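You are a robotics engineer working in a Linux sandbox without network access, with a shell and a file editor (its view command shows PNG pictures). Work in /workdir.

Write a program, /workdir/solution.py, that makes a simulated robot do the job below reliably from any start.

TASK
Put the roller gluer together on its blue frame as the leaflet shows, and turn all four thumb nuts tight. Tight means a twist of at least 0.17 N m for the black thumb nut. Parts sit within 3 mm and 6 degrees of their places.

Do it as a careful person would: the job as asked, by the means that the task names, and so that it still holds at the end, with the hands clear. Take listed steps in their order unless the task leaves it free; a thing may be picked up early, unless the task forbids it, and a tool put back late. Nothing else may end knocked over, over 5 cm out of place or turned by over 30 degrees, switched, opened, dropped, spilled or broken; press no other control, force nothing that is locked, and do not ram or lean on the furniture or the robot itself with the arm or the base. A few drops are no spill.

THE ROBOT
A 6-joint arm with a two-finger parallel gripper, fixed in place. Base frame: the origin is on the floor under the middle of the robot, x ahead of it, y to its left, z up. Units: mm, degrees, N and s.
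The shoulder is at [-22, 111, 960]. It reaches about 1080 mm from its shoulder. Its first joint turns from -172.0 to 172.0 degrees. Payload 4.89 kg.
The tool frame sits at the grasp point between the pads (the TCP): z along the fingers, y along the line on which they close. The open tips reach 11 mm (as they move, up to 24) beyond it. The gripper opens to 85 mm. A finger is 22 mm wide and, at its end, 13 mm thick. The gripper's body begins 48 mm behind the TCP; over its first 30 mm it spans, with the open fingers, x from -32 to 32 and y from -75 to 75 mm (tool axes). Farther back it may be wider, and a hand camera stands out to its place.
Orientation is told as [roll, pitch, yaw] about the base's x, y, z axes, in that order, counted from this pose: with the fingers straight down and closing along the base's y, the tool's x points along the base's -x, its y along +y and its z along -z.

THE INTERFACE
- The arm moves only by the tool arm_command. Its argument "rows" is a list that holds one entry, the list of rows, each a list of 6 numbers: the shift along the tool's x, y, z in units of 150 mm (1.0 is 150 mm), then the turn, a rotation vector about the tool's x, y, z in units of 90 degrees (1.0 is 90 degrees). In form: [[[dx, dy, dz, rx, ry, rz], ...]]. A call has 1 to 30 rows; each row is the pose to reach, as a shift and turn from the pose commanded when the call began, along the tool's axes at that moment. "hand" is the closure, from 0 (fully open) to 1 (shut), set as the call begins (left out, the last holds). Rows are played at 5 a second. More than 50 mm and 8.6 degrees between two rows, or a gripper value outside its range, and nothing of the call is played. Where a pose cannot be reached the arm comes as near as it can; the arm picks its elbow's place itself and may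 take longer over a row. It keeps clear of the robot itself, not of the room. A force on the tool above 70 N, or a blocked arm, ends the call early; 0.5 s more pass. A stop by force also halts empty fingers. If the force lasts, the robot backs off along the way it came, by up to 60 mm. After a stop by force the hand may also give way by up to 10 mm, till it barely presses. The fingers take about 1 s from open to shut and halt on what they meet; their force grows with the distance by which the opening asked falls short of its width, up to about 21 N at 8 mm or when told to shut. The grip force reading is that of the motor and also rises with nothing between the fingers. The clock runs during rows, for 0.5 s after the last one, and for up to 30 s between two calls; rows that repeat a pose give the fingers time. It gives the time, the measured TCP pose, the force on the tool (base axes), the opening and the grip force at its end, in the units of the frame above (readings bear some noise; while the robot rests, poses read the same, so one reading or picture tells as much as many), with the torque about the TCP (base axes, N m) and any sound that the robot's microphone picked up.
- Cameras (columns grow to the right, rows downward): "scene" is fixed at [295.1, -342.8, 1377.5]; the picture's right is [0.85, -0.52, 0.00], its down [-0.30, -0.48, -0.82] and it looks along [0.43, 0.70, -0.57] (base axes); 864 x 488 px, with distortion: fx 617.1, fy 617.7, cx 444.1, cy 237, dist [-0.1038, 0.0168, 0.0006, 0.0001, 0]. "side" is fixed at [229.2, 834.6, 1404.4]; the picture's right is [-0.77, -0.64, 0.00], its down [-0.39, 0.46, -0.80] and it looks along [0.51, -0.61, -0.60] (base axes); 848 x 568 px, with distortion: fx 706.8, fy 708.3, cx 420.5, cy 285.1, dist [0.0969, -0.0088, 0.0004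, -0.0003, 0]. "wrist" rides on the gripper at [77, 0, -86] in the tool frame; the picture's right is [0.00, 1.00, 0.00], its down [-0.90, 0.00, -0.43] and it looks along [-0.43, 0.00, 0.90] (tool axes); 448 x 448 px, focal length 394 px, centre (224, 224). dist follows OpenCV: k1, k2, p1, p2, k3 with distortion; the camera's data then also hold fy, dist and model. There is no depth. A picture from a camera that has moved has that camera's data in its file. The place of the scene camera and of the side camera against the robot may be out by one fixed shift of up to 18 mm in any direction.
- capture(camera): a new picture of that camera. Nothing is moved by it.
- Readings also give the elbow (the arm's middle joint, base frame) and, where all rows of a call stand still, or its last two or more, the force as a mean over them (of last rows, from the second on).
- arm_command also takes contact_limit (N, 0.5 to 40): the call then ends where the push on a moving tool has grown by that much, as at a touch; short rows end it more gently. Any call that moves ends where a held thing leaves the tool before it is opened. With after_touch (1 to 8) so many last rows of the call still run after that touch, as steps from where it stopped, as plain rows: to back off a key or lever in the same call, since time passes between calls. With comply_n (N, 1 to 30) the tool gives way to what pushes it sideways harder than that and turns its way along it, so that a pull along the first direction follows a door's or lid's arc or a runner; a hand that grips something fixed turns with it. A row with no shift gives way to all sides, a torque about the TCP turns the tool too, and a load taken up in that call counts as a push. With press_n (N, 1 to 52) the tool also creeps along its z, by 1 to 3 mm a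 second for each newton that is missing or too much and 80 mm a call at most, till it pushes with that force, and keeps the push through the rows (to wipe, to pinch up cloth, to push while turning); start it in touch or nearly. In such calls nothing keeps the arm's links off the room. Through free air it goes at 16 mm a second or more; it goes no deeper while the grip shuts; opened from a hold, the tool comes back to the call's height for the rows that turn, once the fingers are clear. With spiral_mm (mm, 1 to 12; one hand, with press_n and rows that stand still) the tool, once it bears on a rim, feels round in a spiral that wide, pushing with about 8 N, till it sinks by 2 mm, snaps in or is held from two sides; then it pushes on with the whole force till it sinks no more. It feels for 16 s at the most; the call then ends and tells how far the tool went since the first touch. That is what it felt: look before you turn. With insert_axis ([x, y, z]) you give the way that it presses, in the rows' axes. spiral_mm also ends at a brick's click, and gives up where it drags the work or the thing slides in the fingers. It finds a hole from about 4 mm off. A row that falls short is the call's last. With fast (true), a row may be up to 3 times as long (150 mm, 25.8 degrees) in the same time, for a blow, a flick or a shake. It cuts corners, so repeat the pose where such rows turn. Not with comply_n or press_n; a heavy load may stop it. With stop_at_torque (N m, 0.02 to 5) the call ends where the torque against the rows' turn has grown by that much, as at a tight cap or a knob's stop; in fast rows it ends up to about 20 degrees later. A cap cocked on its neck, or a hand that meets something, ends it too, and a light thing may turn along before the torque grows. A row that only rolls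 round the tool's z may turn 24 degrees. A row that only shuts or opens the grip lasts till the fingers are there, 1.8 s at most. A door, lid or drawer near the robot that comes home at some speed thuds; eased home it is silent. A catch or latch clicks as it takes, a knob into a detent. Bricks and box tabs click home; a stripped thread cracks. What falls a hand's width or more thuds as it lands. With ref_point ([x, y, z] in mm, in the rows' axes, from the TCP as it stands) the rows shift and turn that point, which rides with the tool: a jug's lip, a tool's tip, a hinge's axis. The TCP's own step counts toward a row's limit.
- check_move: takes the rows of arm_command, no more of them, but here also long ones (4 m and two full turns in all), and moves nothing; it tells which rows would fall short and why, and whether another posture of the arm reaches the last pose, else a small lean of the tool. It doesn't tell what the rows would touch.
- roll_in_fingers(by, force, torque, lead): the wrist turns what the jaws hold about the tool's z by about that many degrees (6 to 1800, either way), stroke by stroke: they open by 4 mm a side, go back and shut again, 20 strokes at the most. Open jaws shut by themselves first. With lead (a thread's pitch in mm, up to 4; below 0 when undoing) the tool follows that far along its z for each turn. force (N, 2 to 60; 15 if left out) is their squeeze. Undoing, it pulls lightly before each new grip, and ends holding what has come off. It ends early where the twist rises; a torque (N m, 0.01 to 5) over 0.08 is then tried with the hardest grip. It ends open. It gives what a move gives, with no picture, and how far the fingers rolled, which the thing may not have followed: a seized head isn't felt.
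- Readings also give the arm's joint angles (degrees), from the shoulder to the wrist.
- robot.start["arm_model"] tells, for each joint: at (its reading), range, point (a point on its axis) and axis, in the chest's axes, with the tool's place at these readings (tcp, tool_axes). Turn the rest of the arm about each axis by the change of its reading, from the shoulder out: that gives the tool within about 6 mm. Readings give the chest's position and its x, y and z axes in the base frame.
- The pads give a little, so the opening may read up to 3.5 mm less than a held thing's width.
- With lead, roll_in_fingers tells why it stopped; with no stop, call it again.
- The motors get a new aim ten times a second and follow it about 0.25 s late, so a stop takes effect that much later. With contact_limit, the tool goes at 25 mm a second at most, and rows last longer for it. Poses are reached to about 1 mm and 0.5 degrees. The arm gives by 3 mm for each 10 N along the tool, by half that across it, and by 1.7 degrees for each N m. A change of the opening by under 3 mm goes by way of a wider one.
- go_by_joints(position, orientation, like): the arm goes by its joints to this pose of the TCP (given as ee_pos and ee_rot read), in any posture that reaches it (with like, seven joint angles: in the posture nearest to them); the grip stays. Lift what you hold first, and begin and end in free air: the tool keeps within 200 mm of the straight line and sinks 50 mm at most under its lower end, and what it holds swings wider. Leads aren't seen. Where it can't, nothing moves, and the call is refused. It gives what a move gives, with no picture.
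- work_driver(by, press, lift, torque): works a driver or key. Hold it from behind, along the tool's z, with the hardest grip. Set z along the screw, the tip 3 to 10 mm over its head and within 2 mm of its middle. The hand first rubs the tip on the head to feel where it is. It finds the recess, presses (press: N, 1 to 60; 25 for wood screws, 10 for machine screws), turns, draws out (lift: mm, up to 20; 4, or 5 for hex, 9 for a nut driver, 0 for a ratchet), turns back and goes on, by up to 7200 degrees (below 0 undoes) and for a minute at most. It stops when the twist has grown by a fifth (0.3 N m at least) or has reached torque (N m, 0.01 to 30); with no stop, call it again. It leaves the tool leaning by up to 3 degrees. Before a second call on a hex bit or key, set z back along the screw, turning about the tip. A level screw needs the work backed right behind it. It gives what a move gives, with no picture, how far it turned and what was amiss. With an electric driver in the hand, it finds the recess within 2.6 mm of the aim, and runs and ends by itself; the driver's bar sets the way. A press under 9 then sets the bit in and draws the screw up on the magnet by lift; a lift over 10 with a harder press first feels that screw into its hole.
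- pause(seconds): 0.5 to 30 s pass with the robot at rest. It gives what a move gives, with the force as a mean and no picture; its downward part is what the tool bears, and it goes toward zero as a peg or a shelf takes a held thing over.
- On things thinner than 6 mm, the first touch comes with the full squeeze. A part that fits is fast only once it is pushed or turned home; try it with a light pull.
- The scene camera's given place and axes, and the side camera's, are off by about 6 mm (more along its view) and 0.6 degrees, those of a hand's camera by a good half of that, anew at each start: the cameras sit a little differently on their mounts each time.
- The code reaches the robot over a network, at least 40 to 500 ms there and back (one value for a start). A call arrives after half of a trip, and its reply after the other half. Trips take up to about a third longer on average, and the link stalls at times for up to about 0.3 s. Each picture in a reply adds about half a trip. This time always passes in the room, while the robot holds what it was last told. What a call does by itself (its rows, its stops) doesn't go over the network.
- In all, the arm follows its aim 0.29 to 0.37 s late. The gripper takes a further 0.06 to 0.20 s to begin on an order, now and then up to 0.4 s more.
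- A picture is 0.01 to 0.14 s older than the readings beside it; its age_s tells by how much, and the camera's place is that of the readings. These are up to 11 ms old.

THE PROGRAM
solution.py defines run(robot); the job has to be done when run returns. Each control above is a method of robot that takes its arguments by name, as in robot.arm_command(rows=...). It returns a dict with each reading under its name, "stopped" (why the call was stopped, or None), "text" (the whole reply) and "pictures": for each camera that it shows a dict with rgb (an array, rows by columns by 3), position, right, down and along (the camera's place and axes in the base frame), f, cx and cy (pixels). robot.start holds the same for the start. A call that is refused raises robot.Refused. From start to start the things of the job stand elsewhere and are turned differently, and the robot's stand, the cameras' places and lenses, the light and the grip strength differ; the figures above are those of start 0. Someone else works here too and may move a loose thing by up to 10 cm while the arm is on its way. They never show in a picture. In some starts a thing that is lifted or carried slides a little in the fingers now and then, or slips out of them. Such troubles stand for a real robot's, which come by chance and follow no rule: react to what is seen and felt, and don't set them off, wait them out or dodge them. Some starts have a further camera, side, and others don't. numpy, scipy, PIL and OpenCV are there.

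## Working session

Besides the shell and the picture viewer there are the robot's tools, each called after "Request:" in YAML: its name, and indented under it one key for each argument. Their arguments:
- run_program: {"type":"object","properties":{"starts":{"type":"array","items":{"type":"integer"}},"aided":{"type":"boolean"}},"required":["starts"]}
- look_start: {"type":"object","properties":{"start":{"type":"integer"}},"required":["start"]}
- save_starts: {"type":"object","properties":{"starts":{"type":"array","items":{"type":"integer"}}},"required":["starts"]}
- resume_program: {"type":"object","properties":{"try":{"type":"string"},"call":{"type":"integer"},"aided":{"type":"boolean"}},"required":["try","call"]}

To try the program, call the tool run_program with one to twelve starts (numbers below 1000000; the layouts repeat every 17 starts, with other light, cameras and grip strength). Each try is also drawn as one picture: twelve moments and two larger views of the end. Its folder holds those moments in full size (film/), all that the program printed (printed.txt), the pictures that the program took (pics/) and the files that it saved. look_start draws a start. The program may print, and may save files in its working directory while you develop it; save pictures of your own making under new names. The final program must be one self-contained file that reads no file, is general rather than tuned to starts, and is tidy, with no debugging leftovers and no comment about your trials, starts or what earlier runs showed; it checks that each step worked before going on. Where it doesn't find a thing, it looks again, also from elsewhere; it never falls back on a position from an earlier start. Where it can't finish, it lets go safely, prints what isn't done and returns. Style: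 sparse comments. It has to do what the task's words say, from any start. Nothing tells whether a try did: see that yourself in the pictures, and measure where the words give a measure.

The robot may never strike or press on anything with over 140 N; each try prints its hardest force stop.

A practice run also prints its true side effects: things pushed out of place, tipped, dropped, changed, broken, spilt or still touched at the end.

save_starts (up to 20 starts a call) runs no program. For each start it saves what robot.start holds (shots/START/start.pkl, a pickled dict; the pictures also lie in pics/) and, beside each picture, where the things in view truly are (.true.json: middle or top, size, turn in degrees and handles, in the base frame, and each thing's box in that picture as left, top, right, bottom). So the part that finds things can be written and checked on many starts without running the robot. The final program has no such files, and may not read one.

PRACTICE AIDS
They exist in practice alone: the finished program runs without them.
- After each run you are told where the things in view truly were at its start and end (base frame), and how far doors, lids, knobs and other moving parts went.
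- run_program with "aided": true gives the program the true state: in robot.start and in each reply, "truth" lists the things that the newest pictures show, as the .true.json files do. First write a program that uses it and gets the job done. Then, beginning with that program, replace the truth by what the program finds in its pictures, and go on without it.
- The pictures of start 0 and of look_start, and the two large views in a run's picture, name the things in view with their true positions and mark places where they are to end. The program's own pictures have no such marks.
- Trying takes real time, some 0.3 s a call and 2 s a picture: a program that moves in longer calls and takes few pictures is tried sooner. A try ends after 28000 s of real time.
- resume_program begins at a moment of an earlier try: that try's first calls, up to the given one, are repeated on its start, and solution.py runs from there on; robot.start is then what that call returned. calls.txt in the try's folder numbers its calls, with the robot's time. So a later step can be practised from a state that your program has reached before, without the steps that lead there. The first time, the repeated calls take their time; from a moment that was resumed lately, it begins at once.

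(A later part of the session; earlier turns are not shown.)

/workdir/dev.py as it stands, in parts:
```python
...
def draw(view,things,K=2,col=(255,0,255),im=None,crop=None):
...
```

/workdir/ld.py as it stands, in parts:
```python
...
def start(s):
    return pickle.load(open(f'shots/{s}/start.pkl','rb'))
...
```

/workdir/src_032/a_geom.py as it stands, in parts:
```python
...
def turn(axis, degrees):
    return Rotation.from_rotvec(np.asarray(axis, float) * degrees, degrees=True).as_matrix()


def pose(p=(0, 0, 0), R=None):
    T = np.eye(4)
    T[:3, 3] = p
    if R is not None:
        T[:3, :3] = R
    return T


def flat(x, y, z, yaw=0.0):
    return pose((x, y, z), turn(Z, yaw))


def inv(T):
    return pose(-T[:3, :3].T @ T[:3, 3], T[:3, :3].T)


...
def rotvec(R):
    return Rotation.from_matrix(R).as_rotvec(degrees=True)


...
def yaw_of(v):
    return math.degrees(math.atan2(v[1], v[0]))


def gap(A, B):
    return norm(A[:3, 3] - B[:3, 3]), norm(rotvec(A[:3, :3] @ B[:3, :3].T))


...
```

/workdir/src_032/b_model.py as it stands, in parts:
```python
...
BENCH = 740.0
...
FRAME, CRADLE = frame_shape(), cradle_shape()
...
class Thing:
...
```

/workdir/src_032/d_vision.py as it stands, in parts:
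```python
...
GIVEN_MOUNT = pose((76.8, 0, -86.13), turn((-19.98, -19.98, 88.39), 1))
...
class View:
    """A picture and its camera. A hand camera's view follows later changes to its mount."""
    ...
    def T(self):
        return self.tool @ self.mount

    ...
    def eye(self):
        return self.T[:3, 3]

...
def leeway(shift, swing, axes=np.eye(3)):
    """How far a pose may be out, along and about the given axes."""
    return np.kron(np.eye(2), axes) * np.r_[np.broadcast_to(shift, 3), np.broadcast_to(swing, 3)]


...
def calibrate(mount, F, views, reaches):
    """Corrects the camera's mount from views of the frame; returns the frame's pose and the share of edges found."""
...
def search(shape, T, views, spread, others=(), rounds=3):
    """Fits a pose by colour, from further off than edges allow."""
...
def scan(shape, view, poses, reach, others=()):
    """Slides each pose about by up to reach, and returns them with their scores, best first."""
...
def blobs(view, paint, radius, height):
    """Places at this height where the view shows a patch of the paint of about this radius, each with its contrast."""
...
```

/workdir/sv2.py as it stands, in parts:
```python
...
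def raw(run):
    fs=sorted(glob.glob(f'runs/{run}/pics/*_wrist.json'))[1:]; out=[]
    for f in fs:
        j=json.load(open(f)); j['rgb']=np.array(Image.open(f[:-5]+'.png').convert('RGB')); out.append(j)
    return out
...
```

```bash
cd /workdir; cat > t60.py <<'E'
from sv2 import *
import sys
ims=[]
for run in sys.argv[1:]:
    P=raw(run)[:5]; mount=GIVEN_MOUNT.copy(); V=[View(p,flat(0,0,-BENCH),mount) for p in P]
    found=[]
    for _,p in sorted(blobs(V[0],'blue',75,30),key=lambda b:-b[0])[:4]:
        g=scan(FRAME,V[0],[flat(p[0],p[1],0,a)@flat(0,25,0) for a in range(0,360,15)],24)
        print(run,p,[(round(s,2),T[:2,3].round(),round(yaw_of(T[:,0]))) for s,T in g[:5]])
        found.append(g[0])
    F0=max(found,key=lambda g:g[0])[1]
    F,sc=search(FRAME,F0,V,leeway((5,5,3),(0,0,4))); print('search',sc,F[:3,3],yaw_of(F[:,0]))
    F1=F
    F,su=calibrate(mount,F,V,(8,6,4,3,2)); print('calib',su,F[:3,3],yaw_of(F[:,0]),gap(mount,GIVEN_MOUNT))
    mount[:]=GIVEN_MOUNT
    ims.append(np.hstack([draw(v,[Thing(FRAME,F1)],1) for v in V[:4]]))
Image.fromarray(np.vstack(ims)).save('m_a.png')
E
OMP_NUM_THREADS=1 python t60.py 032_start318 032_start319
```

```text
032_start318 [755.56 344.52  30.  ] [(np.float64(0.84), array([775., 351.]), -90), (np.float64(0.53), array([774., 350.]), -105), (np.float64(0.48), array([744., 321.]), 135), (np.float64(0.46), array([774., 351.]), -75), (np.float64(0.45), array([755., 311.]), 150)]
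search 0.672933987393509 [773.08 349.38   5.25] -89.81801069789174
calib 0.5073326248671626 [773.67 350.45  -0.34] -90.4147875496321 (4.950993366779019, 0.5134529713779937)
032_start319 [651.15 349.3   30.  ] [(np.float64(0.58), array([664., 349.]), -90), (np.float64(0.47), array([675., 337.]), -105), (np.float64(0.46), array([663., 318.]), 180), (np.float64(0.45), array([681., 368.]), -75), (np.float64(0.45), array([679., 386.]), -60)]
search 0.5921632911666161 [670.74 351.87   8.69] -90.66751228981973
calib 0.49624382914788584 [671.61 353.01   0.84] -89.4833563917958 (5.062975406409319, 0.8188834552392711)
```

View /workdir/m_a.png

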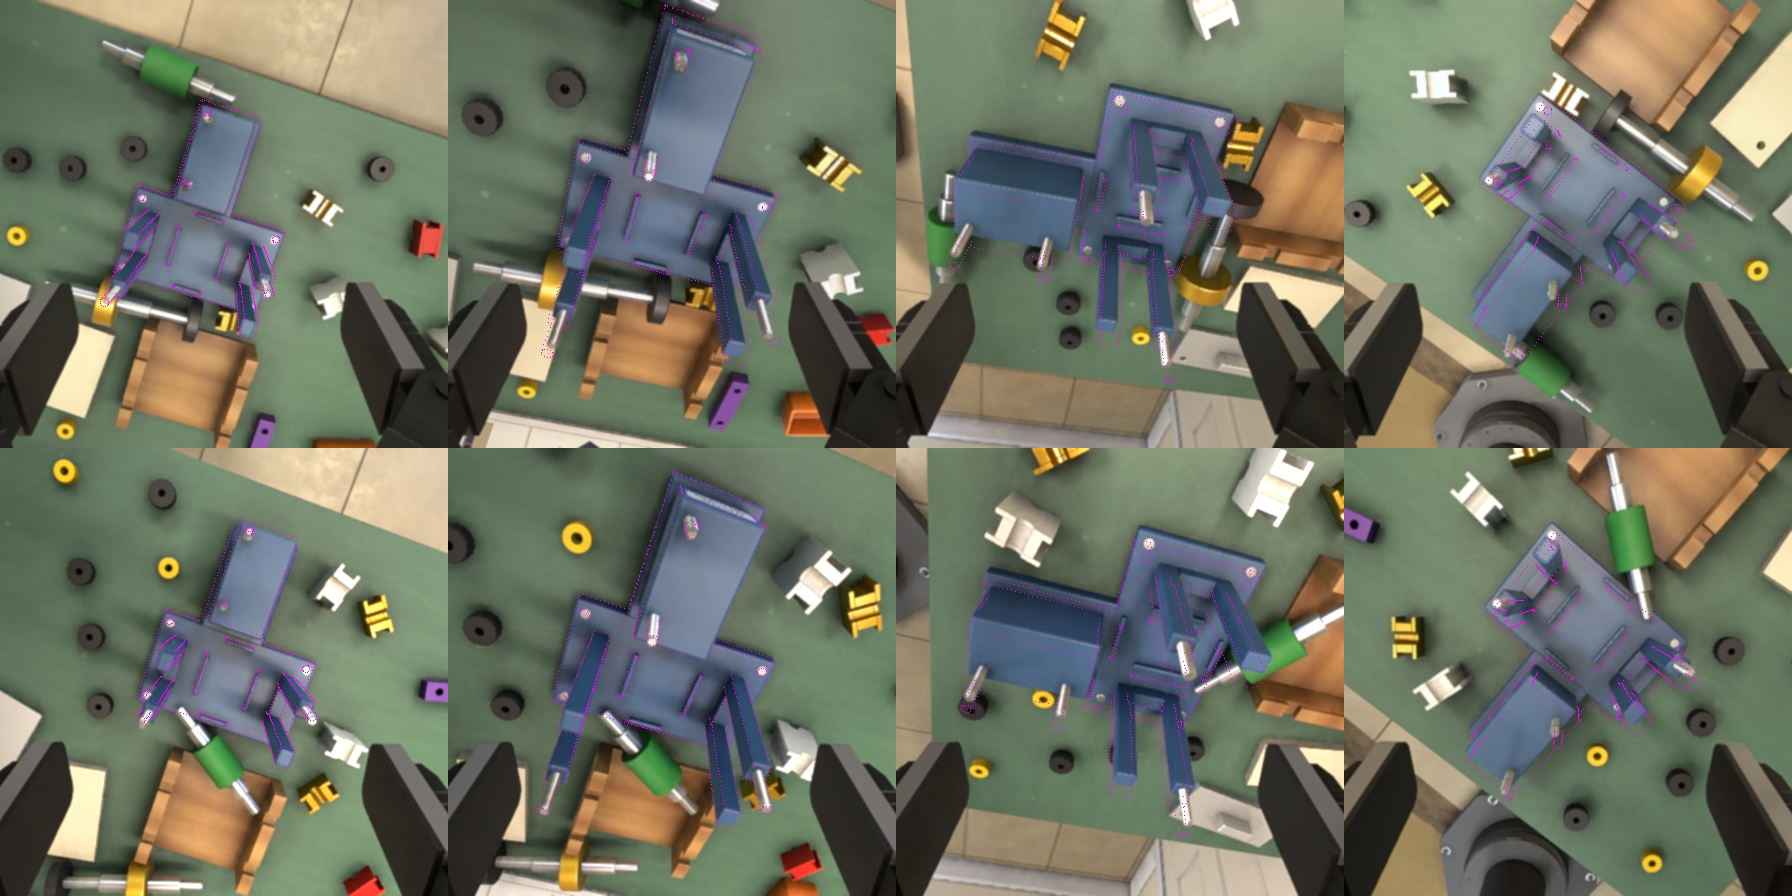

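```bash
cd /workdir; cat > t61.py <<'E'
from sv2 import *
import sys
for run in sys.argv[1:]:
    P=raw(run)[:5]; mount=GIVEN_MOUNT.copy(); V=[View(p,flat(0,0,-BENCH),mount) for p in P]
    found=[]
    for _,p in sorted(blobs(V[0],'blue',75,30),key=lambda b:-b[0])[:4]:
        found.append(scan(FRAME,V[0],[flat(p[0],p[1],0,a)@flat(0,25,0) for a in range(0,360,15)],24)[0])
    F0=max(found,key=lambda g:g[0])[1]
    F,sc=search(FRAME,F0,V,leeway((5,5,3),(0,0,4)))
    out=[]
    for r in [(8,6,4,3,2)]*4:
        F,su=calibrate(mount,F,V,r); out.append(round(su,2))
    D=inv(GIVEN_MOUNT)@mount
    print(run,out,F[:3,3],round(yaw_of(F[:,0]),1),D[:3,3],rotvec(D[:3,:3]),flush=True)
E
OMP_NUM_THREADS=1 python t61.py $(cd runs; ls -d 032_* 031_* | while read r; do [ -d $r/pics ] && echo $r; done)
```

```text
032_start312 [0.86, 0.87, 0.86, 0.87] [674.67 205.43  -0.64] -89.8 [ 2.99 -1.29 -1.19] [-0.09 -0.32 -0.1 ]
032_start313 [0.89, 0.89, 0.89, 0.89] [724.08 304.73  -0.11] -89.7 [ 0.58 -3.6   4.07] [0.22 0.34 0.07]
032_start314 [0.66, 0.93, 0.93, 0.93] [624.44 304.31  -0.26] -89.9 [-4.04 -1.02  4.76] [-0.22 -0.    0.15]
032_start315 [0.87, 0.87, 0.87, 0.86] [575.85 204.79  -0.48] -89.9 [-1.31 -2.97 -1.56] [-0.18  0.28 -0.34]
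032_start316 [0.64, 0.89, 0.89, 0.89] [725.55 254.04  -0.  ] -90.2 [-3.28 -0.99  1.28] [-0.24 -0.23  0.33]
032_start317 [0.88, 0.89, 0.89, 0.89] [ 555.05 -373.89   -0.03] -180.0 [ 2.17  3.34 -2.83] [-0.05 -0.01 -0.1 ]
032_start318 [0.51, 0.87, 0.86, 0.86] [775.12 354.02  -0.38] -89.9 [ 5.2   1.23 -4.59] [ 0.05 -0.08 -0.04]
032_start319 [0.5, 0.52, 0.87, 0.87] [674.66 355.85  -0.66] -90.2 [ 2.89 -0.61  7.99] [-0.19 -0.19 -0.26]
032_start320 [0.59, 0.87, 0.87, 0.87] [604.63  74.92  -0.43] -180.0 [1.04 1.56 1.58] [ 0.22  0.58 -0.02]
032_start321 [0.92, 0.92, 0.92, 0.92] [724.12 255.4   -0.12] -90.1 [ 4.28 -2.17 -5.19] [-0.08 -0.11  0.28]
032_start322 [0.91, 0.93, 0.93, 0.93] [675.1  154.17  -0.17] -90.0 [ 3.06 -0.32 -1.81] [-0.01  0.11 -0.01]
032_start323 [0.88, 0.89, 0.89, 0.89] [674.21 254.35  -0.54] -90.1 [-1.71  1.11 -0.56] [ 0.08 -0.12 -0.31]
```

```bash
cd /workdir; cat > t62.py <<'E'
from sv2 import *
import sys
rng=np.random.default_rng(int(sys.argv[2]))
def A(mount,F,V):
    F=search(FRAME,F,V,leeway((5,5,3),(0,0,4)))[0]; out=[]
    for _ in range(4):
        F,su=calibrate(mount,F,V,(8,6,4,3,2)); out.append(round(su,2))
        if su>0.8: break
    return out
def B(mount,F,V):
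    F=search(FRAME,F,V,leeway((5,5,0),(0,0,4)))[0]; out=[]
    for _ in range(4):
        F,su=calibrate(mount,F,V,(16,16,12,8,6,4,3,2)); out.append(round(su,2))
        if su>0.8: break
    return out
def C(mount,F,V):
    # per view colour fits, then one shift for frame and mount
    fits=[search(FRAME,F,[v],leeway(8,(0,0,3)))[0] for v in V]
    J=np.vstack([np.hstack([np.eye(3),-v.T[:3,:3]]) for v in V]+[np.diag([0,0,1,0,0,0]),np.diag([0,0,0,.1,.1,.1])])
    b=np.concatenate([T[:3,3] for T in fits]+[np.zeros(12)])
    x=np.linalg.lstsq(J,b,rcond=None)[0]
    F=pose(x[:3],fits[0][:3,:3]); mount[:]=mount@pose(x[3:]); out=[]
    for _ in range(4):
        F,su=calibrate(mount,F,V,(8,6,4,3,2)); out.append(round(su,2))
        if su>0.8: break
    return out
for run in sorted(glob.glob('runs/032_*'))[int(sys.argv[1])::2]:
    run=run[5:]
    P=raw(run)[:5]; mount=GIVEN_MOUNT.copy(); V=[View(p,flat(0,0,-BENCH),mount) for p in P]
    def first():
        found=[]
        for _,p in sorted(blobs(V[0],'blue',75,30),key=lambda b:-b[0])[:4]:
            found.append(scan(FRAME,V[0],[flat(p[0],p[1],0,a)@flat(0,25,0) for a in range(0,360,15)],24)[0])
        return max(found,key=lambda g:g[0])
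    F=search(FRAME,first()[1],V,leeway((5,5,3),(0,0,4)))[0]
    for _ in range(4): F,su=calibrate(mount,F,V,(8,6,4,3,2))
    true=mount.copy()
    for k in range(3):
        e=rng.normal(size=6)*np.array([3,3,4,.3,.3,.3])*2
        bad=true@pose(e[:3],turn(e[3:],1)); mount[:]=bad; s0,F0=first(); res=[]
        for f in (A,B,C):
            mount[:]=bad; t=time.time(); o=f(mount,F0,V); res.append((o,round(gap(mount,true)[0],1),round(time.time()-t)))
        print(run[-3:],e.round(1),round(s0,2),*res,flush=True)
E
export OMP_NUM_THREADS=1; (timeout 560 python t62.py 0 1 > a.log 2>&1 &) ; timeout 560 python t62.py 1 2 > b.log 2>&1; sleep 20; cat a.log b.log
```

```text
312 [ 2.1  4.9  2.6 -0.8  0.5  0.3] 0.89 ([0.49, 0.49, 0.5, 0.49], 7.6, 3) ([0.49, 0.49, 0.49, 0.49], 7.9, 4) ([0.86], 0.0, 1)
312 [-3.2  3.5  2.9  0.2  0.   0.3] 0.93 ([0.87], 0.0, 1) ([0.87], 0.1, 1) ([0.87], 0.0, 1)
312 [-4.4 -1.  -3.9  0.4  0.  -0.2] 0.74 ([0.52, 0.54, 0.56, 0.86], 0.1, 2) ([0.86], 0.1, 1) ([0.86], 0.1, 1)
314 [-4.7 -1.5  0.1 -0.2  0.8  0.6] 0.66 ([0.93], 0.0, 1) ([0.93], 0.1, 1) ([0.93], 0.1, 1)
314 [-16.3 -11.3  -1.4  -0.3   0.1   0.1] 0.66 ([0.44, 0.44, 0.45, 0.46], 16.6, 2) ([0.46, 0.47, 0.49, 0.53], 7.4, 4) ([0.93], 0.1, 1)
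314 [12.7 -6.7 -3.   1.2  0.4  0.4] 0.7 ([0.44, 0.44, 0.44, 0.44], 20.9, 2) ([0.46, 0.44, 0.47, 0.49], 28.0, 4) ([0.93], 0.1, 1)
316 [-3.1 -9.9  1.3  0.1 -0.7 -0.4] 0.7 ([0.48, 0.52, 0.52, 0.52], 8.4, 3) ([0.52, 0.53, 0.53, 0.53], 8.2, 4) ([0.89], 0.1, 1)
316 [-0.4 -5.7 -0.8  0.1  0.  -0.3] 0.68 ([0.45, 0.53, 0.56, 0.89], 0.2, 2) ([0.89], 0.2, 1) ([0.89], 0.1, 1)
316 [ 3.6  5.3  2.6 -0.5  0.4 -0.3] 0.65 ([0.5, 0.5, 0.51, 0.51], 7.7, 2) ([0.49, 0.53, 0.89], 0.1, 3) ([0.89], 0.1, 1)
318 [ 5.3 -6.4  7.3 -0.  -0.7 -0.2] 0.83 ([0.87], 0.2, 1) ([0.86], 0.0, 1) ([0.87], 0.1, 1)
318 [ 0.3  1.6 -7.9 -0.7  0.1 -0.3] 0.5 ([0.86], 0.1, 1) ([0.86], 0.0, 1) ([0.87], 0.0, 1)
318 [  1.4   4.6 -13.2   0.2   0.7  -0.2] 0.5 ([0.51, 0.54, 0.86], 0.1, 2) ([0.86], 0.0, 1) ([0.87], 0.1, 1)
320 [-4.9  4.5  2.   0.5 -0.2 -0.9] 0.86 ([0.54, 0.58, 0.87], 0.1, 2) ([0.87], 0.1, 1) ([0.87], 0.1, 1)
320 [-0.7 -2.7  6.2  0.1 -1.  -0.7] 0.87 ([0.52, 0.53, 0.52, 0.53], 7.2, 2) ([0.87], 0.2, 1) ([0.87], 0.1, 1)
320 [ 5.3  4.1 -5.1 -0.   0.3  0.3] 0.75 ([0.49, 0.51, 0.63, 0.87], 0.4, 2) ([0.86], 0.6, 1) ([0.87], 0.1, 1)
322 [ 5.3  1.5 -0.8 -0.2  0.6 -1.4] 0.68 ([0.48, 0.48, 0.49, 0.53], 5.7, 2) ([0.93], 0.0, 1) ([0.93], 0.1, 1)
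322 [ -0.8   0.2 -11.4   0.2  -0.4   0.5] 0.59 ([0.56, 0.91], 0.5, 1) ([0.93], 0.1, 1) ([0.93], 0.1, 1)
322 [-0.8  4.   9.8  0.2 -0.5 -0.9] 0.82 ([0.88], 0.5, 1) ([0.93], 0.0, 1) ([0.93], 0.1, 1)
313 [ 1.1 -3.1 -3.3 -1.5  1.1  0.7] 0.55 ([0.44, 0.58, 0.89], 0.1, 2) ([0.89], 0.0, 1) ([0.89], 0.1, 1)
313 [-2.   4.6  2.2 -0.3  0.6 -0.2] 0.62 ([0.89], 0.1, 1) ([0.89], 0.1, 1) ([0.89], 0.1, 1)
313 [-2.  -4.8  3.6 -0.1  0.3 -0.4] 0.64 ([0.89], 0.1, 1) ([0.89], 0.1, 1) ([0.89], 0.1, 1)
315 [ 0.8 -5.4  6.7  0.1  0.2  0.2] 0.83 ([0.86], 0.2, 1) ([0.86], 0.1, 1) ([0.87], 0.1, 1)
315 [-6.1  4.7 16.5 -1.  -1.  -0.9] 0.8 ([0.34, 0.43, 0.43, 0.44], 11.7, 3) ([0.42, 0.43, 0.45, 0.49], 8.3, 5) ([0.87], 0.1, 1)
315 [5.  0.8 8.6 0.4 0.1 0.2] 0.8 ([0.42, 0.51, 0.52, 0.52], 8.2, 2) ([0.87], 0.1, 1) ([0.87], 0.1, 1)
317 [-1.   5.2 -9.  -0.3  0.1  1.1] 0.53 ([0.89], 0.0, 1) ([0.89], 0.0, 1) ([0.89], 0.1, 1)
317 [-4.6 -6.5 -4.5  0.6 -0.1  0.8] 0.58 ([0.46, 0.47, 0.47, 0.47], 10.1, 2) ([0.46, 0.47, 0.52, 0.89], 0.1, 4) ([0.89], 0.0, 1)
317 [-11.2   6.8   8.3  -0.9   0.1   0.7] 0.76 ([0.44, 0.45, 0.45, 0.47], 14.7, 2) ([0.43, 0.45, 0.45, 0.45], 18.3, 4) ([0.89], 0.2, 1)
319 [ 0.5  6.  19.   0.2 -0.2 -0.5] 0.81 ([0.38, 0.66, 0.87], 0.1, 2) ([0.87], 0.1, 1) ([0.87], 0.1, 1)
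319 [ 3.9 -1.2 -1.4 -0.1  0.4 -0.6] 0.57 ([0.51, 0.54, 0.83], 0.9, 2) ([0.87], 0.1, 1) ([0.87], 0.1, 1)
319 [ -9.2 -14.6   9.6   0.    0.9  -0. ] 0.84 ([0.43, 0.44, 0.47, 0.49], 7.6, 2) ([0.44, 0.49, 0.49, 0.49], 7.5, 4) ([0.87], 0.1, 1)
321 [-4.5  2.9 -0.6 -0.8 -0.5  1.1] 0.66 ([0.57, 0.57, 0.57, 0.57], 8.8, 2) ([0.56, 0.57, 0.6, 0.92], 0.3, 4) ([0.92], 0.1, 1)
321 [ 2.1  2.5 -2.2 -0.4  0.5 -0.1] 0.6 ([0.6, 0.92], 0.0, 1) ([0.92], 0.0, 1) ([0.92], 0.1, 1)
321 [-4.6 -0.8 -7.2  0.1  0.7 -0.5] 0.58 ([0.92], 0.4, 1) ([0.92], 0.1, 1) ([0.92], 0.1, 1)
323 [ 8.6 -4.   1.2 -0.5 -0.1  0. ] 0.85 ([0.5, 0.51, 0.51, 0.51], 8.6, 2) ([0.88], 0.3, 1) ([0.89], 0.1, 1)
323 [-2.6 -4.2 -5.4 -0.5 -0.9 -0.2] 0.69 ([0.46, 0.48, 0.49, 0.49], 8.4, 2) ([0.88], 0.2, 1) ([0.88], 0.1, 1)
323 [ 2.4  5.5  5.2  1.5  0.2 -0.3] 0.83 ([0.82], 1.2, 1) ([0.88], 0.1, 1) ([0.88], 0.1, 1)
```

```bash
cd /workdir; grep -n "ACCEPT" runs/032_start317/log.txt | tail -3; awk '/ACCEPT 17|ACCEPT 16/{f=1} f' runs/032_start317/log.txt | cut -c1-220 | head -150
```

```text
278:[263 1371s] ACCEPT 15 cream feed plate [ 0.19 -0.78  0.2 ]
292:[276 1400s] ACCEPT 16 purple guide bar [ 0.87 -0.47 -0.11]
322:[302 1591s] ACCEPT 17 black thumb nut [-0.24 -0.06 -0.08]
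[276 1400s] ACCEPT 16 purple guide bar [ 0.87 -0.47 -0.11]
[276 1402s] take <black thumb nut [ 76.5 -71.6   8. ]> <plan c16 w24/30 G[ 5. -1. 21.] t5> <step black thumb nut [ 26. -68.  91.]> .
[278 1407s]    follow [64] black thumb nut True (0.92 0.96 0.99 sh1.0) d [-0.6 -0.2 -0. ] [ 0.  0. -0.]
[278 1407s] close_in .
[279 1410s]       play False to [ 81.3  -73.61  28.79] err [-2.4   0.68  5.13] 0.45 f [ 0.4 -1.1  1.3]
[279 1410s]   = close_in False
[279 1410s] seek <step black thumb nut [ 26. -68.  91.]>
[282 1415s]    view 65 [ 76. -72.   0.] missing []
[282 1417s] take <black thumb nut [ 75.9 -71.8   8. ]> <plan c34 w24/36 G[ 6. -1. 22.] t5> <step black thumb nut [ 26. -68.  91.]> .
[284 1424s]    follow [66] black thumb nut True (0.90 0.95 0.99 sh1.0) d [ 0.11 -0.08  0.  ] [0. 0. 0.]
[284 1424s] close_in .
[285 1427s]       play True to [ 81.54 -73.74  30.29] err [-0.84  0.31  0.74] 0.21 f [-0.8 -0.4  0.8]
[285 1427s]   = close_in True
[286 1429s]   = take <plan c34 w24/36 G[ 6. -1. 22.] t5>
[286 1429s] insert <step black thumb nut [ 26. -68.  91.]>
[289 1436s]    held 67 True (0.59 0.95 0.99 sh1.0) (0.59 0.90 0.99 sh1.0) (0.60 0.90 0.99 sh1.0) (0.62 0.92 0.99 sh1.0) d [ 0.36 -0.02 -0.03] [ 0.  0. -0.] w 23.9 frame [0.27 0.02 0.01] 245 325
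[289 1436s] lower <step black thumb nut [ 26. -68.  91.]> . 0
[290 1438s]       play False to [ 29.4  -71.2  111.63] err [-0.5   0.09  7.9 ] 0.08 f [0.2 1.  0.4]
[290 1438s] start_thread <step black thumb nut [ 26. -68.  91.]>
[291 1439s]       play True to [ 28.89 -71.11 119.52] err [0. 0. 0.] 0.14 f [ 0.6 -0.6  4.8]
[292 1445s]       play True to [ 22.22 -66.07 119.52] err [-0.13  0.15 -0.39] 0.51 f [-1.8 -0.   5. ]
[293 1447s]       play False to [ 22.09 -65.92 124.13] err [-0.   0.1 -5. ] 0.28 f [-0.4  1.1  0.3]
[293 1447s]   = start_thread True
[293 1447s]   = lower True
[293 1447s]       at [-0.17  0.21  4.98] shift [0.25 0.06 0.  ]
[294 1448s] tighten <step black thumb nut [ 26. -68.  91.]> <black thumb nut [ 26.  -68.   95.5]>
[297 1507s]    roll_in_fingers {'by': 1200, 'torque': 0.25, 'lead': 1.0} -> mean force: [-0.01, 0.29, -0.13] | fingers rolled: 1050.0 | strokes: 7
[298 1572s]    roll_in_fingers {'by': 900, 'torque': 0.25, 'lead': 1.0} -> mean force: [0.12, 0.1, 0.01] | fingers rolled: 693.0 | strokes: 6 | stopped: the twist at the wrist rose to the torque asked for
[299 1586s]    roll_in_fingers {'by': 600, 'torque': 0.25, 'lead': 1.0} -> mean force: [0.04, 0.02, 0.03] | fingers rolled: 1.0 | strokes: 2 | stopped: the twist at the wrist rose to the torque asked for
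[302 1591s]    follow [68] black thumb nut True (0.76 0.95 0.97 sh1.0) d [-0.36 -0.21  0.37] [ 0.1  1.4 -0. ]
[302 1591s] ACCEPT 17 black thumb nut [-0.24 -0.06 -0.08]
[302 1591s] take <black thumb nut [ 91.1 -17.9   8. ]> <plan c54 w24/36 G[11. -3. 21.] t10 ASIDE> <step black thumb nut [  26. -123.   91.]> .
[304 1596s]    follow [69] black thumb nut True (0.83 0.90 0.95 sh1.0) d [-0.2  -0.25 -0.  ] [-0. -0.  0.]
[304 1596s] close_in .
[305 1599s]       play True to [101.82 -21.58  28.95] err [ 0.23  0.48 -0.64] 0.21 f [ 0.9 -0.6  0.2]
[305 1599s]   = close_in True
[306 1601s]   = take <plan c54 w24/36 G[11. -3. 21.] t10 ASIDE>
[306 1601s] lay_down
[309 1631s]       play False to [150.69 -29.47  20.51] err [-1.23  0.99 15.79] 0.31 f [ 0.3 -0.7  1. ]
[310 1633s] take <black thumb nut [142.9 -19.    8. ]> <plan c0 w24/36 G[ 0.  0. 21.] t0> <step black thumb nut [  26. -123.   91.]> .
[313 1637s]    follow [70] black thumb nut False (0.44 0.49 0.91 sh1.0) (0.60 0.49 0.99 sh1.0) d [0. 0. 0.] [0. 0. 0.]
[313 1637s] lose <black thumb nut [142.9 -19.    8. ]>
[313 1637s] seek <step black thumb nut [  26. -123.   91.]>
[316 1642s]    view 71 [143. -19.   0.] missing ['black thumb nut']
[316 1643s]    found True <black thumb nut [140.4 -21.3  11.4]> up[-1.  0. -0.]
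[316 1643s] second_view <black thumb nut [140.4 -21.3  11.4]> .
[318 1646s]    view 72 [140. -21.  11.] missing []
[318 1646s]   = second_view .
[318 1646s] confirm <black thumb nut [140.4 -21.3  11.4]> 71 72
[318 1648s]    kept <black thumb nut [140.5 -21.3  11.4]> up[-1.  0. -0.]
[318 1648s] take <black thumb nut [140.5 -21.3  11.4]> <plan c131 w24/36 G[-15.   0.   2.] t90 ASIDE> <step black thumb nut [  26. -123.   91.]> .
[318 1657s] drag <black thumb nut [140.5 -21.3  11.4]> . .
[319 1668s] lose <black thumb nut [140.5 -21.3  11.4]>
[320 1671s]       play False to [131.02 -15.83  45.25] err [ 0.33 -0.19  2.16] 0.20 f [-0.6  0.1  0. ]
[321 1678s]       play True to [169.99 -26.37  47.41] err [-0.43 -0.11 -3.41] 0.10 f [-0.5  0.3  0.3]
[322 1679s] seek <step black thumb nut [  26. -123.   91.]>
[325 1685s]    view 73 [140. -21.   0.] missing ['black thumb nut']
[325 1686s]    found True <black thumb nut [180.6 -33.2  11.4]> up[-1.  0.  0.]
[325 1686s] second_view <black thumb nut [180.6 -33.2  11.4]> .
[327 1690s]    view 74 [181. -33.  11.] missing []
[327 1690s]   = second_view .
[327 1690s] confirm <black thumb nut [180.6 -33.2  11.4]> 73 74
[327 1691s]    kept <black thumb nut [180.9 -33.   11.4]> up[-1.  0. -0.]
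[327 1691s] take <black thumb nut [180.9 -33.   11.4]> <plan c86 w24/36 G[-18.   0.  17.] t50 ASIDE> <step black thumb nut [  26. -123.   91.]> .
[329 1695s]    follow [75] black thumb nut True (0.87 0.88 0.98 sh1.0) d [ 0.36  0.22 -0.03] [0.  0.  0.2]
[329 1695s] close_in .
[330 1698s]       play True to [173.14 -17.93  28.99] err [ 1.72  0.29 -0.57] 0.04 f [-0.3 -0.3  0.7]
[331 1699s]       play True to [173.14 -17.93  28.99] err [-0.38 -0.21 -0.57] 0.08 f [-0.6 -0.   0.1]
[331 1699s]   = close_in True
[332 1700s]   = take <plan c86 w24/36 G[-18.   0.  17.] t50 ASIDE>
[332 1700s] lay_down
[334 1738s]    arm_command {} -> out of reach, approached as far as the arm can: row 17 (row 17: the arm would meet the robot's body; short by 4.0 mm and 0.0 degrees)
[334 1738s]       play False to [180.53 -34.79  39.99] err [ 2.15 -1.38  9.8 ] 0.28 f [-0.1 -0.4 -0.8]
[334 1738s]   !! lay_down Upset 
[334 1738s] recover
[336 1742s] insert <step black thumb nut [  26. -123.   91.]>
[336 1742s] lay_down
[337 1778s]    arm_command {} -> out of reach, approached as far as the arm can: row 4 (row 4: the arm would meet the robot's body; short by 5.0 mm and 0.0 degrees)
[337 1778s]       play False to [180.53 -26.79  39.99] err [ 0.24  0.32 11.11] 0.45 f [-0.5  0.1  0.5]
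[337 1778s]   !! lay_down Upset 
[337 1778s]   !! insert Upset 
[337 1778s] recover
[339 1782s] insert <step black thumb nut [  26. -123.   91.]>
[339 1782s] lay_down
[340 1815s]    arm_command {} -> out of reach, approached as far as the arm can: row 5 (row 5: the arm would meet the robot's body; short by 5.0 mm and 0.0 degrees)
[340 1815s]       play False to [188.53 -42.79  39.99] err [ 0.86 -0.17  8.59] 0.28 f [ 0.3  0.5 -0.1]
[340 1815s]   !! lay_down Upset 
[340 1815s]   !! insert Upset 
[340 1815s] recover
[342 1819s] insert <step black thumb nut [  26. -123.   91.]>
[342 1819s] lay_down
[344 1849s]    arm_command {} -> out of reach, approached as far as the arm can: row 5 (row 5: the arm would meet the robot's body; short by 4.0 mm and 0.0 degrees)
[344 1849s]       play False to [196.53  -6.79  39.99] err [-0.08  1.43  9.85] 0.19 f [-0.1 -0.6 -0.3]
[344 1849s]   !! lay_down Upset 
[344 1849s]   !! insert Upset 
[344 1849s] recover
[346 1852s] insert <step black thumb nut [  26. -123.   91.]>
[346 1852s] lay_down
[347 1887s]    arm_command {} -> out of reach, approached as far as the arm can: row 4 (row 4: the arm would meet the robot's body; short by 5.0 mm and 0.0 degrees)
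[347 1887s]       play False to [180.53 -10.79  39.99] err [-0.07  0.92 10.14] 0.34 f [0.1 0.4 1.3]
[347 1887s]   !! lay_down Upset 
[347 1887s]   !! insert Upset 
[347 1887s] recover
[349 1890s] insert <step black thumb nut [  26. -123.   91.]>
[349 1890s] lay_down
[350 1920s]    arm_command {} -> out of reach, approached as far as the arm can: row 4 (row 4: the arm would meet the robot's body; short by 5.0 mm and 0.0 degrees)
[350 1920s]       play False to [188.53 -22.79  39.99] err [-0.76  0.53  9.32] 0.28 f [ 0.8  0.3 -0.4]
[350 1920s]   !! lay_down Upset 
[350 1920s]   !! insert Upset 
[350 1920s] recover
[352 1923s] insert <step black thumb nut [  26. -123.   91.]>
[352 1923s] lay_down
[353 1960s]    arm_command {} -> out of reach, approached as far as the arm can: row 4 (row 4: the arm would meet the robot's body; short by 4.0 mm and 0.0 degrees)
[353 1960s]       play False to [188.53 -14.79  39.99] err [ 0.53 -0.47  8.53] 0.20 f [ 0.7 -1.1  0.6]
[353 1960s]   !! lay_down Upset 
[353 1960s]   !! insert Upset 
[353 1960s] recover
[355 1963s] insert <step black thumb nut [  26. -123.   91.]>
[355 1963s] lay_down
[356 1994s]    arm_command {} -> out of reach, approached as far as the arm can: row 4 (row 4: the arm would meet the robot's body; short by 3.0 mm and 0.0 degrees)
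[356 1994s]       play False to [188.53  -6.79  39.99] err [ 0.12 -0.47  9.14] 0.35 f [ 0.5  0.6 -0.2]
[356 1994s]   !! lay_down Upset 
[356 1994s]   !! insert Upset 
[356 1994s] recover
[358 1998s] insert <step black thumb nut [  26. -123.   91.]>
[358 1998s] lay_down
[360 2037s]    arm_command {} -> out of reach, approached as far as the arm can: row 4 (row 4: the arm would meet the robot's body; short by 5.0 mm and 0.0 degrees)
[360 2037s]       play False to [176.53  -6.79  39.99] err [ 0.12 -0.48  9.54] 0.19 f [ 1.  -0.7  0.3]
[360 2037s]   !! lay_down Upset 
[360 2037s]   !! insert Upset 
[360 2037s] recover
[362 2041s] insert <step black thumb nut [  26. -123.   91.]>
[362 2041s] lay_down
[364 2085s]    arm_command {} -> out of reach, approached as far as the arm can: row 4 (row 4: the arm would meet the robot's body; short by 3.0 mm and 0.0 degrees)
[364 2085s]       play False to [192.53   1.21  39.99] err [ 0.02 -1.97  8.85] 0.19 f [ 0.3  0.2 -0.4]
[364 2085s]   !! lay_down Upset 
[364 2085s]   !! insert Upset 
[364 2085s] recover
[366 2088s] insert <step black thumb nut [  26. -123.   91.]>
[366 2088s] lay_down
[367 2136s]    arm_command {} -> out of reach, approached as far as the arm can: row 4 (row 4: the arm would meet the robot's body; short by 4.0 mm and 0.0 degrees)
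[367 2136s]       play False to [192.53   9.21  39.99] err [-1.69  1.13  9.77] 0.28 f [-0.2  0.  -0.4]
[367 2136s]   !! lay_down Upset 
[367 2136s]   !! insert Upset 
[367 2136s] recover
[369 2140s] insert <step black thumb nut [  26. -123.   91.]>
[369 2140s] lay_down
[370 2171s]    arm_command {} -> out of reach, approached as far as the arm can: row 4 (row 4: the arm would meet the robot's body; short by 5.0 mm and 0.0 degrees)
[370 2171s]       play False to [192.53  21.21  39.99] err [ 0.1  -0.67  9.99] 0.25 f [ 0.1 -0.4  1. ]
[370 2171s]   !! lay_down Upset 
```

```bash
cd /workdir; python sm.py '032*' | cut -c1-260 | head -120
```

```text
032_start312 | 1:v v v v found | 3:hang@29 | 14:roll?#213 | END done 18 1611s
032_start313 | 1:regrasp lay_down#25 | 5:spiral hang@59 | 8:spiral hang@18 | 9:spiral hang@19 | END done 18 1720s
032_start314 | 1:spiral hang@5 | 3:SLIP#55 recover#55 lose(bearing)#56 v foundT second_view#60 v confirm#62 regrasp lay_down#66 slid(4,0d) hang@53 j | 9:hang@6 | 14:roll?#233 | 15:SLIP#244 recover#244 lose(plate)#245 v foundT second_view#249 v confirm#251 | EN
032_start315 | 1:set_aside(buffer)#21 uncover(buffer)#21 lose(buffer)#22 v foundT second_view#28 v confirm#30 | 8:spiral hang@18 | 9:spiral hang@18 | 14:roll?#216 | END done 18 1589s
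032_start316 | 1:off1.8 | 2:v lose(bearing)#42 foundT second_view#42 v confirm#44 | 3:hang@52 | 5:recover#88 lose(bearing)#89 SLIP#90 v foundT second_view#93 v confirm#95 slid(2,14d) | 6:regrasp lay_down#117 | 7:slid(1,9d) slid(0,4d) | 12:hang@3 | 13:roll?#237
032_start317 | 1:v lose(pan)#29 foundT second_view#29 v confirm#31 spiral hang@6 | 4:set_aside(roller)#71 lay_down#76 hang@0 j | 5:hang@41 | 6:hang@38 j | 9:regrasp lay_down#151 hang@6 | 13:roll?#225 | 17:close_inX#279 v | regrasp lay_down#306 lose(nut)#313 v 
032_start318 |  | REACH#47 REACH#48 END done 0 129s
032_start319 |  | REACH#25 REACH#26 REACH#28 REACH#29 REACH#31 REACH#32 REACH#50 REACH#51 END done 0 173s
032_start320 | 1:SLIP#27 recover#27 lose(pan)#28 v foundT second_view#32 v confirm#34 | 3:spiral hang@52 | 4:slid(3,0d) | 7:hang@2 j j j | 16:spiral hang@20 | 17:SLIP#267 recover#267 lose(nut)#268 v foundT second_view#272 v confirm#274 | 18:regrasp lay_down#29
032_start321 | 14:roll?#205 | END done 18 1640s
032_start322 | 3:regrasp lay_down#50 hang@33 | 9:set_aside(buffer)#129 lay_down#133 | 10:set_aside(buffer)#150 lay_down#154 | 14:roll?#231 | END done 18 1562s
032_start323 | 8:spiral hang@18 | END done 18 1571s
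```

View /workdir/runs/032_start317/film.png

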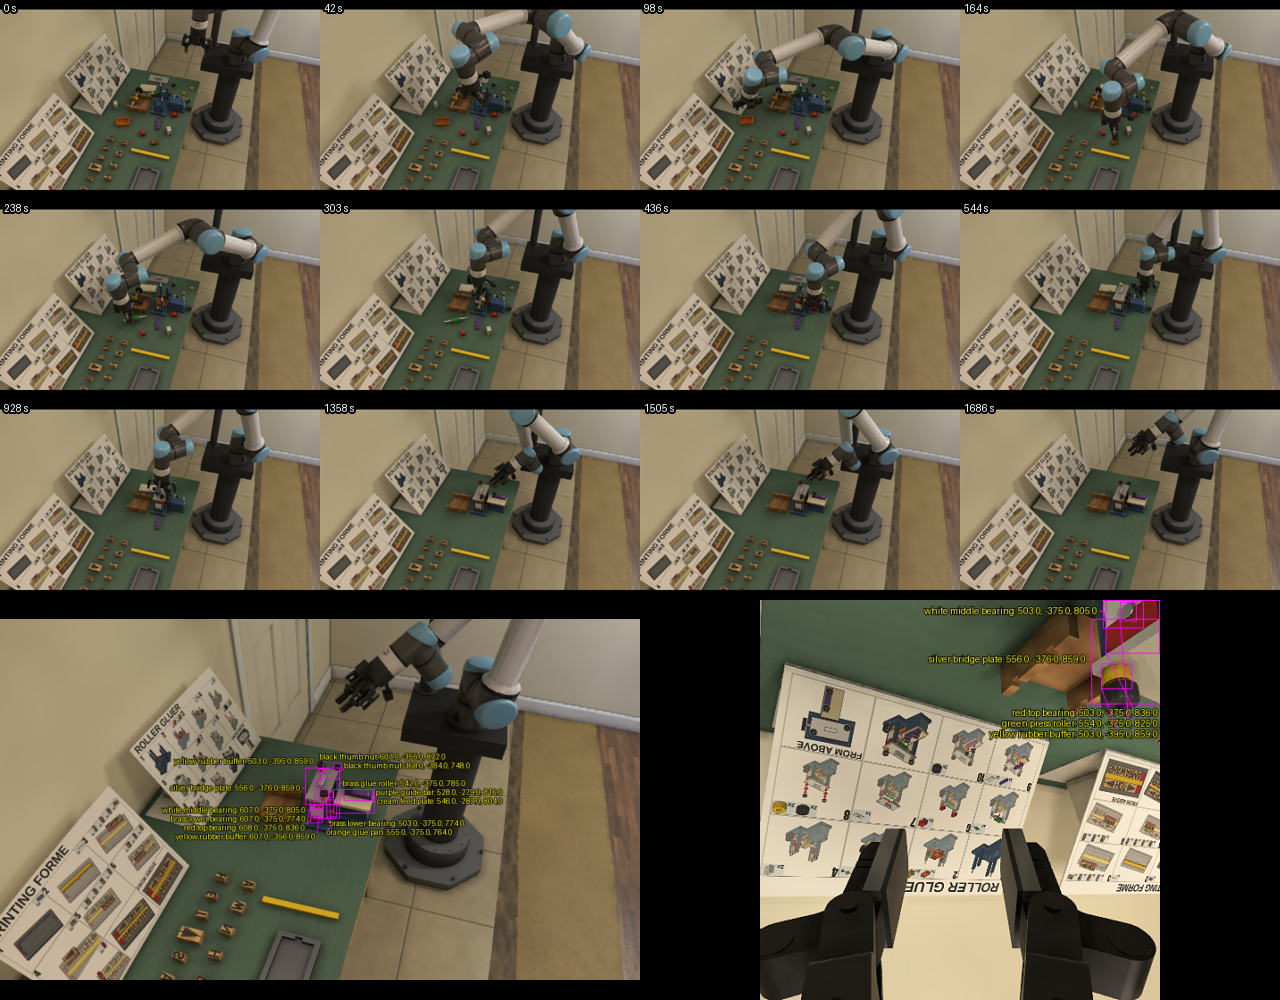

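```bash
cd /workdir; ls runs/032_start317 | tail -40; sed -n 80,140p hook.py; cat t12.py; grep -h "robot's body" runs/*/log.txt | wc -l; grep -c "robot's body" runs/*/log.txt | grep -v ":0"
```

```text
v036_follow.pkl
v037_held.pkl
v038_follow.pkl
v039_follow.pkl
v040_follow.pkl
v041_held.pkl
v042_follow.pkl
v043_follow.pkl
v044_held.pkl
v045_follow.pkl
v046_follow.pkl
v047_held.pkl
v048_follow.pkl
v049_follow.pkl
v050_held.pkl
v051_follow.pkl
v052_follow.pkl
v053_held.pkl
v054_follow.pkl
v055_follow.pkl
v056_held.pkl
v057_follow.pkl
v058_follow.pkl
v059_held.pkl
v060_follow.pkl
v061_follow.pkl
v062_held.pkl
v063_follow.pkl
v064_follow.pkl
v065_seek.pkl
v066_follow.pkl
v067_held.pkl
v068_follow.pkl
v069_follow.pkl
v070_follow.pkl
v071_seek.pkl
v072_seek.pkl
v073_seek.pkl
v074_seek.pkl
v075_follow.pkl
    if r or gap(T, step.goal)[0] < 30: log('ACCEPT' if r else 'REJECT', len(self.done), step.kind.name, (T - step.goal)[:3, 3])
    return r
Job.accept = accept
_follow = Bench.follow
def follow(self, thing, views, *a, **k):
    LAST.clear(); T = thing.T
    if len(views) == 1: keep(views[0], 'follow', index=self.things.index(thing))
    r = _follow(self, thing, views, *a, **k)
    log('   follow', [v.n for v in views], thing.kind.name, r, q(), 'd', (thing.T - T)[:3, 3], rotvec(thing.T[:3, :3] @ T[:3, :3].T).round(1))
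    overlay(views[-1], thing.shape, thing.T, f'o{views[-1].n:03d}.jpg')
    return r
Bench.follow = follow
_held = Job.sight_held
def held(self, view):
    LAST.clear(); H = self.hold; keep(view, 'held'); r = _held(self, view)
    F, a, b = refine(FRAME, np.eye(4), [view], leeway((1, 1, .1), .05), self.bench.things[1:])
    log('   held', view.n, r, q(), 'd', (self.hold - H)[:3, 3], rotvec(self.hold[:3, :3] @ H[:3, :3].T).round(1), 'w', self.arm.width, 'frame', F[:3, 3], a, b)
    overlay(view, self.held.shape, view.tool @ self.hold, f'o{view.n:03d}.jpg')
    return r
Job.sight_held = held
_play = Arm.play
def play(self, poses, **k):
    r = _play(self, poses, **k); T = poses[-1]
    if 'contact_limit' in k or 'press_n' in k or not r: log('      play', r, 'to', T[:3, 3], 'err', (self.tool - T)[:3, 3], f'{gap(self.tool, T)[1]:.2f} f', self.force.round(1))
    return r
Arm.play = play
PROBE = False
_lower = Job.lower
def lower(self, step, place, above):
    r = _lower(self, step, place, above); arm = self.arm
    log('      at', (arm.tool @ self.hold - place)[:3, 3], 'shift', (place - step.goal)[:3, 3])
    if r and PROBE and step.kind is not NUT:
        A = arm.tool; B = raised(A, 2); out = []
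        for d in ((1.5, 0, 0), (-1.5, 0, 0), (0, 1.5, 0), (0, -1.5, 0)):
            arm.play([raised(B, 1.5), shifted(B, d), shifted(B, d)]); arm.note(self.robot.pause(seconds=.5))
            out.append(f'{(arm.tool @ self.hold - place)[:2, 3]} f{arm.force[:2].round(1)}')
        log('      probe', *out); arm.play([raised(B, 2), A, A], contact_limit=5)
    return r
Job.lower = lower
def save_state(job):
    a = job.arm
    pickle.dump(dict(dump(job), bare=job.bench.bare, covered=job.bench.covered, foreign=job.bench.foreign, done=len(job.done), grip_width=job.grip_width,
                     arm=(a.origin, a.mount, a.offsets, a.shoulder), nv=NV[0]), open(f'state{CALLS[0]:04d}.pkl', 'wb'))
def load_state(job, path):
    d = pickle.load(open(path, 'rb')); K = {k.name: k for k in KINDS}; b, a = job.bench, job.arm
    for n, T, fitted in d['things'][1:]:
        b.things.append(Thing(K[n].shape if n else CRADLE, T, K.get(n))); b.things[-1].fitted = fitted
    b.bare, b.covered, b.foreign, job.done, job.grip_width, job.hold = d['bare'], d['covered'], d['foreign'], STEPS[:d['done']], d['grip_width'], d['hold']
    job.held = b.things[d['held']] if d['held'] else None
    a.origin, a.mount, a.offsets, a.shoulder = d['arm']; NV[0] = d['nv']; CALLS[0] = int(path[-8:-4])
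for n in ('fetch', 'insert'):
    def wrap(f):
        def g(self, *a):
            save_state(self); return f(self, *a)
        return g
    setattr(Job, n, wrap(getattr(Job, n)))
_survey = Job.survey
def survey(self):
    JOB[0] = self
    if RESUME:
        load_state(self, RESUME); self.arm.note(self.robot.pause(seconds=.5)); self.arm.look(); return
from dev import *
import sys
def world(run,state=None):
    n=int(run.split('start')[1]); st=ld.start(n if os.path.exists(f'shots/{n}') else n%17)
    class Fake: start=st
    job=Job(Fake); fs=sorted(glob.glob(f'runs/{run}/state*.pkl')); f=fs[0] if state is None else [x for x in fs if int(x[-8:-4])<=state][-1]
    d=pickle.load(open(f,'rb')); b,a=job.bench,job.arm
    for nm,T,fitted in d['things'][1:]:
        b.things.append(Thing(KN[nm].shape if nm else CRADLE,T,KN.get(nm))); b.things[-1].fitted=fitted
    b.bare,b.covered,b.foreign,job.done,job.grip_width,job.hold=d['bare'],d['covered'],d['foreign'],STEPS[:d['done']],d['grip_width'],d['hold']
    job.held=b.things[d['held']] if d['held'] else None
    a.origin,a.mount,a.offsets,a.shoulder=d['arm']; return job
import os
if __name__=='__main__':
    job=world('021_start46'); a=job.arm; pan=job.bench.loose(PAN)[0]; sp=job.space(); p=sp.pick(pan,STEPS[0],job.site()); T=pan.T@p.G
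    T=raised(T,9); print(T, a.shoulder, a.slack(T), sp.arm_overlap(T))
    B=a.bones(T)
    for q in B: print(q, FRAME.distance(q[None])[0].round(1))
    print(json.dumps(job.robot.start['arm_model'])[:1500])
28
runs/031_start300/log.txt:2
runs/032_start317/log.txt:16
runs/032_start318/log.txt:2
runs/032_start319/log.txt:8
```

```bash
cd /workdir; grep -B3 -A3 "robot's body" runs/031_start300/log.txt | cut -c1-220; python - <<'E'
import pickle,glob,json
for n in (0,11,13,14,15,16):
    st=pickle.load(open(f'shots/{n}/start.pkl','rb')); print(n,st['chest position'],st['chest axes'],st['arm_model']['point'][:2],st['ee_pos'], st['joint angles'])
print(json.dumps(st['arm_model'])); print(st['text'])
E
sed -n 140,175p hook.py
```

```text
[350 2115s]   = close_in True
[351 2117s]   = take <plan c73 w24/36 G[-16.   0.  16.] t50 ASIDE>
[351 2117s] lay_down
[353 2174s]    arm_command {} -> out of reach, approached as far as the arm can: row 20 (row 20: the arm would meet the robot's body; short by 3.0 mm and 0.0 degrees)
[353 2174s]       play False to [152.67 -46.51  39.04] err [-0.28  0.83  4.25] 0.35 f [-1.   0.7  0.4]
[353 2174s]   !! lay_down Upset 
[353 2174s] recover
[355 2179s] insert <step black thumb nut [  26. -123.   91.]>
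[355 2179s] lay_down
[357 2209s]    arm_command {} -> out of reach, approached as far as the arm can: row 6 (row 6: the arm would meet the robot's body; short by 6.0 mm and 0.0 degrees)
[357 2209s]       play False to [156.67 -30.51  39.04] err [-0.19 -0.27  5.46] 0.27 f [-1.   0.4  0.8]
[357 2209s]   !! lay_down Upset 
[357 2209s]   !! insert Upset 
0 [-0.1, 0.2, 959.9] [[1.0, 0.0, 0.0], [0.0, 1.0, 0.0], [0.0, 0.0, 1.0]] [[60.0, 0.0, 0.0], [-22.0, 111.0, 0.0]] [329.2, 365.6, 1111.8] [36.4, -7.7, 0.0, 101.8, 94.0, 90.0, 36.5]
11 [-0.1, 0.1, 959.8] [[1.0, 0.0, 0.0], [0.0, 1.0, 0.0], [0.0, 0.0, 1.0]] [[60.0, 0.0, 0.0], [125.5, 121.5, 0.0]] [549.5, -111.3, 1128.3] [-28.3, -1.1, 0.0, 93.3, 92.2, 90.0, -28.3]
13 [-0.0, -0.2, 959.8] [[1.0, 0.0, 0.0], [0.0, 1.0, 0.0], [0.0, 0.0, 1.0]] [[60.0, 0.0, 0.0], [-17.2, 114.4, 0.0]] [314.8, 333.4, 1044.9] [34.0, -11.4, 0.0, 114.6, 103.3, 90.0, 34.0]
14 [-0.2, 0.2, 959.9] [[1.0, 0.0, 0.0], [0.0, 1.0, 0.0], [0.0, 0.0, 1.0]] [[60.0, 0.0, 0.0], [93.8, 133.8, 0.0]] [560.4, 11.7, 1106.2] [-14.2, -1.1, 0.0, 96.5, 95.4, 90.0, -14.2]
15 [-0.2, 0.0, 960.1] [[1.0, 0.0004, 0.0], [-0.0004, 1.0, 0.0], [0.0, 0.0, 1.0]] [[60.0, 0.0, 0.0], [148.1, 106.2, 0.0]] [561.7, -242.1, 1095.7] [-39.7, 6.9, 0.0, 89.5, 96.5, 90.0, -39.7]
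16 [-0.2, 0.0, 959.9] [[1.0, 0.0004, 0.0], [-0.0004, 1.0, 0.0], [0.0, 0.0, 1.0]] [[60.0, 0.0, 0.0], [62.0, 138.0, 0.0]] [619.1, 126.4, 1120.2] [-0.8, 8.9, 0.0, 83.7, 92.6, 90.0, -0.8]
{"at": [-0.84, 8.86, 0.0, 83.71, 92.62, 89.96, -0.85], "range": [[-170.0, 170.0], [-95.0, 112.0], [0.0, 0.0], [2.0, 164.0], [-66.0, 273.0], [-170.0, 170.0], [-175.0, 175.0]], "point": [[60.0, 0.0, 0.0], [62.0, 138.0, 0.0], [62.0, 138.0, 0.0], [125.6, 6.0, 419.9], [517.1, 0.3, 402.3], [519.0, 127.3, 402.3], [619.1, 125.9, 302.4]], "axis": [[0.0, 0.0, 1.0], [0.0146, 0.9999, 0.0], [0.0, 0.0, 0.0], [0.0146, 0.9999, 0.0], [-0.0146, -0.9999, 0.0], [-0.9999, 0.0146, -0.0008], [0.0008, 0.0007, -1.0]], "slides": [false, false, false, false, false, false, false], "tcp": [619.2, 126.0, 160.4], "tool_axes": [[-1.0, -0.0002, -0.0008], [-0.0002, 1.0, 0.0007], [0.0008, 0.0007, -1.0]]}
clock: 0.0
ee_pos: [619.1, 126.4, 1120.2]
ee_rot: [0.0, 0.0, 0.0]
contact_force: [0.0, 0.7, 0.5]
ft_torque: [0.01, 0.0, -0.02]
grip_width: 85.4
grasp_force: 0.0
joint angles: [-0.8, 8.9, 0.0, 83.7, 92.6, 90.0, -0.8]
elbow: [126.7, 4.7, 1380.1]
chest position: [-0.2, 0.0, 959.9]
chest axes: [[1.0, 0.0004, 0.0], [-0.0004, 1.0, 0.0], [0.0, 0.0, 1.0]]
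        load_state(self, RESUME); self.arm.note(self.robot.pause(seconds=.5)); self.arm.look(); return
    _survey(self); pickle.dump(self.robot.start.get('truth'), open('truth0.pkl', 'wb')); log('survey', len(self.bench.things), 'missing', [k.name for k in self.bench.missing()], 'mount', self.arm.mount[:3, 3], 'origin', inv(self.arm.origin)[:3, 3])
Job.survey = survey
_run = run
def run(robot):
    r = Spy(robot)
    if RESUME: r.start = dict(pickle.load(open('/workdir/shots/0/start.pkl', 'rb')), **robot.start)
    try: _run(r)
    except Exception:
        import traceback; log(traceback.format_exc()); raise
    log('END done', len(JOB[0].done)); import resource; print('done', len(JOB[0].done), 'calls', CALLS[0], f'{time.time()-T0:.0f}s', 'MB', resource.getrusage(resource.RUSAGE_SELF).ru_maxrss // 1024, 'cpu', round(time.process_time()))
_work = Job.work
def work(self):
    try: _work(self)
    except Unfinished: raise
    except Exception:
        import traceback; log(traceback.format_exc()); raise
Job.work = work
```

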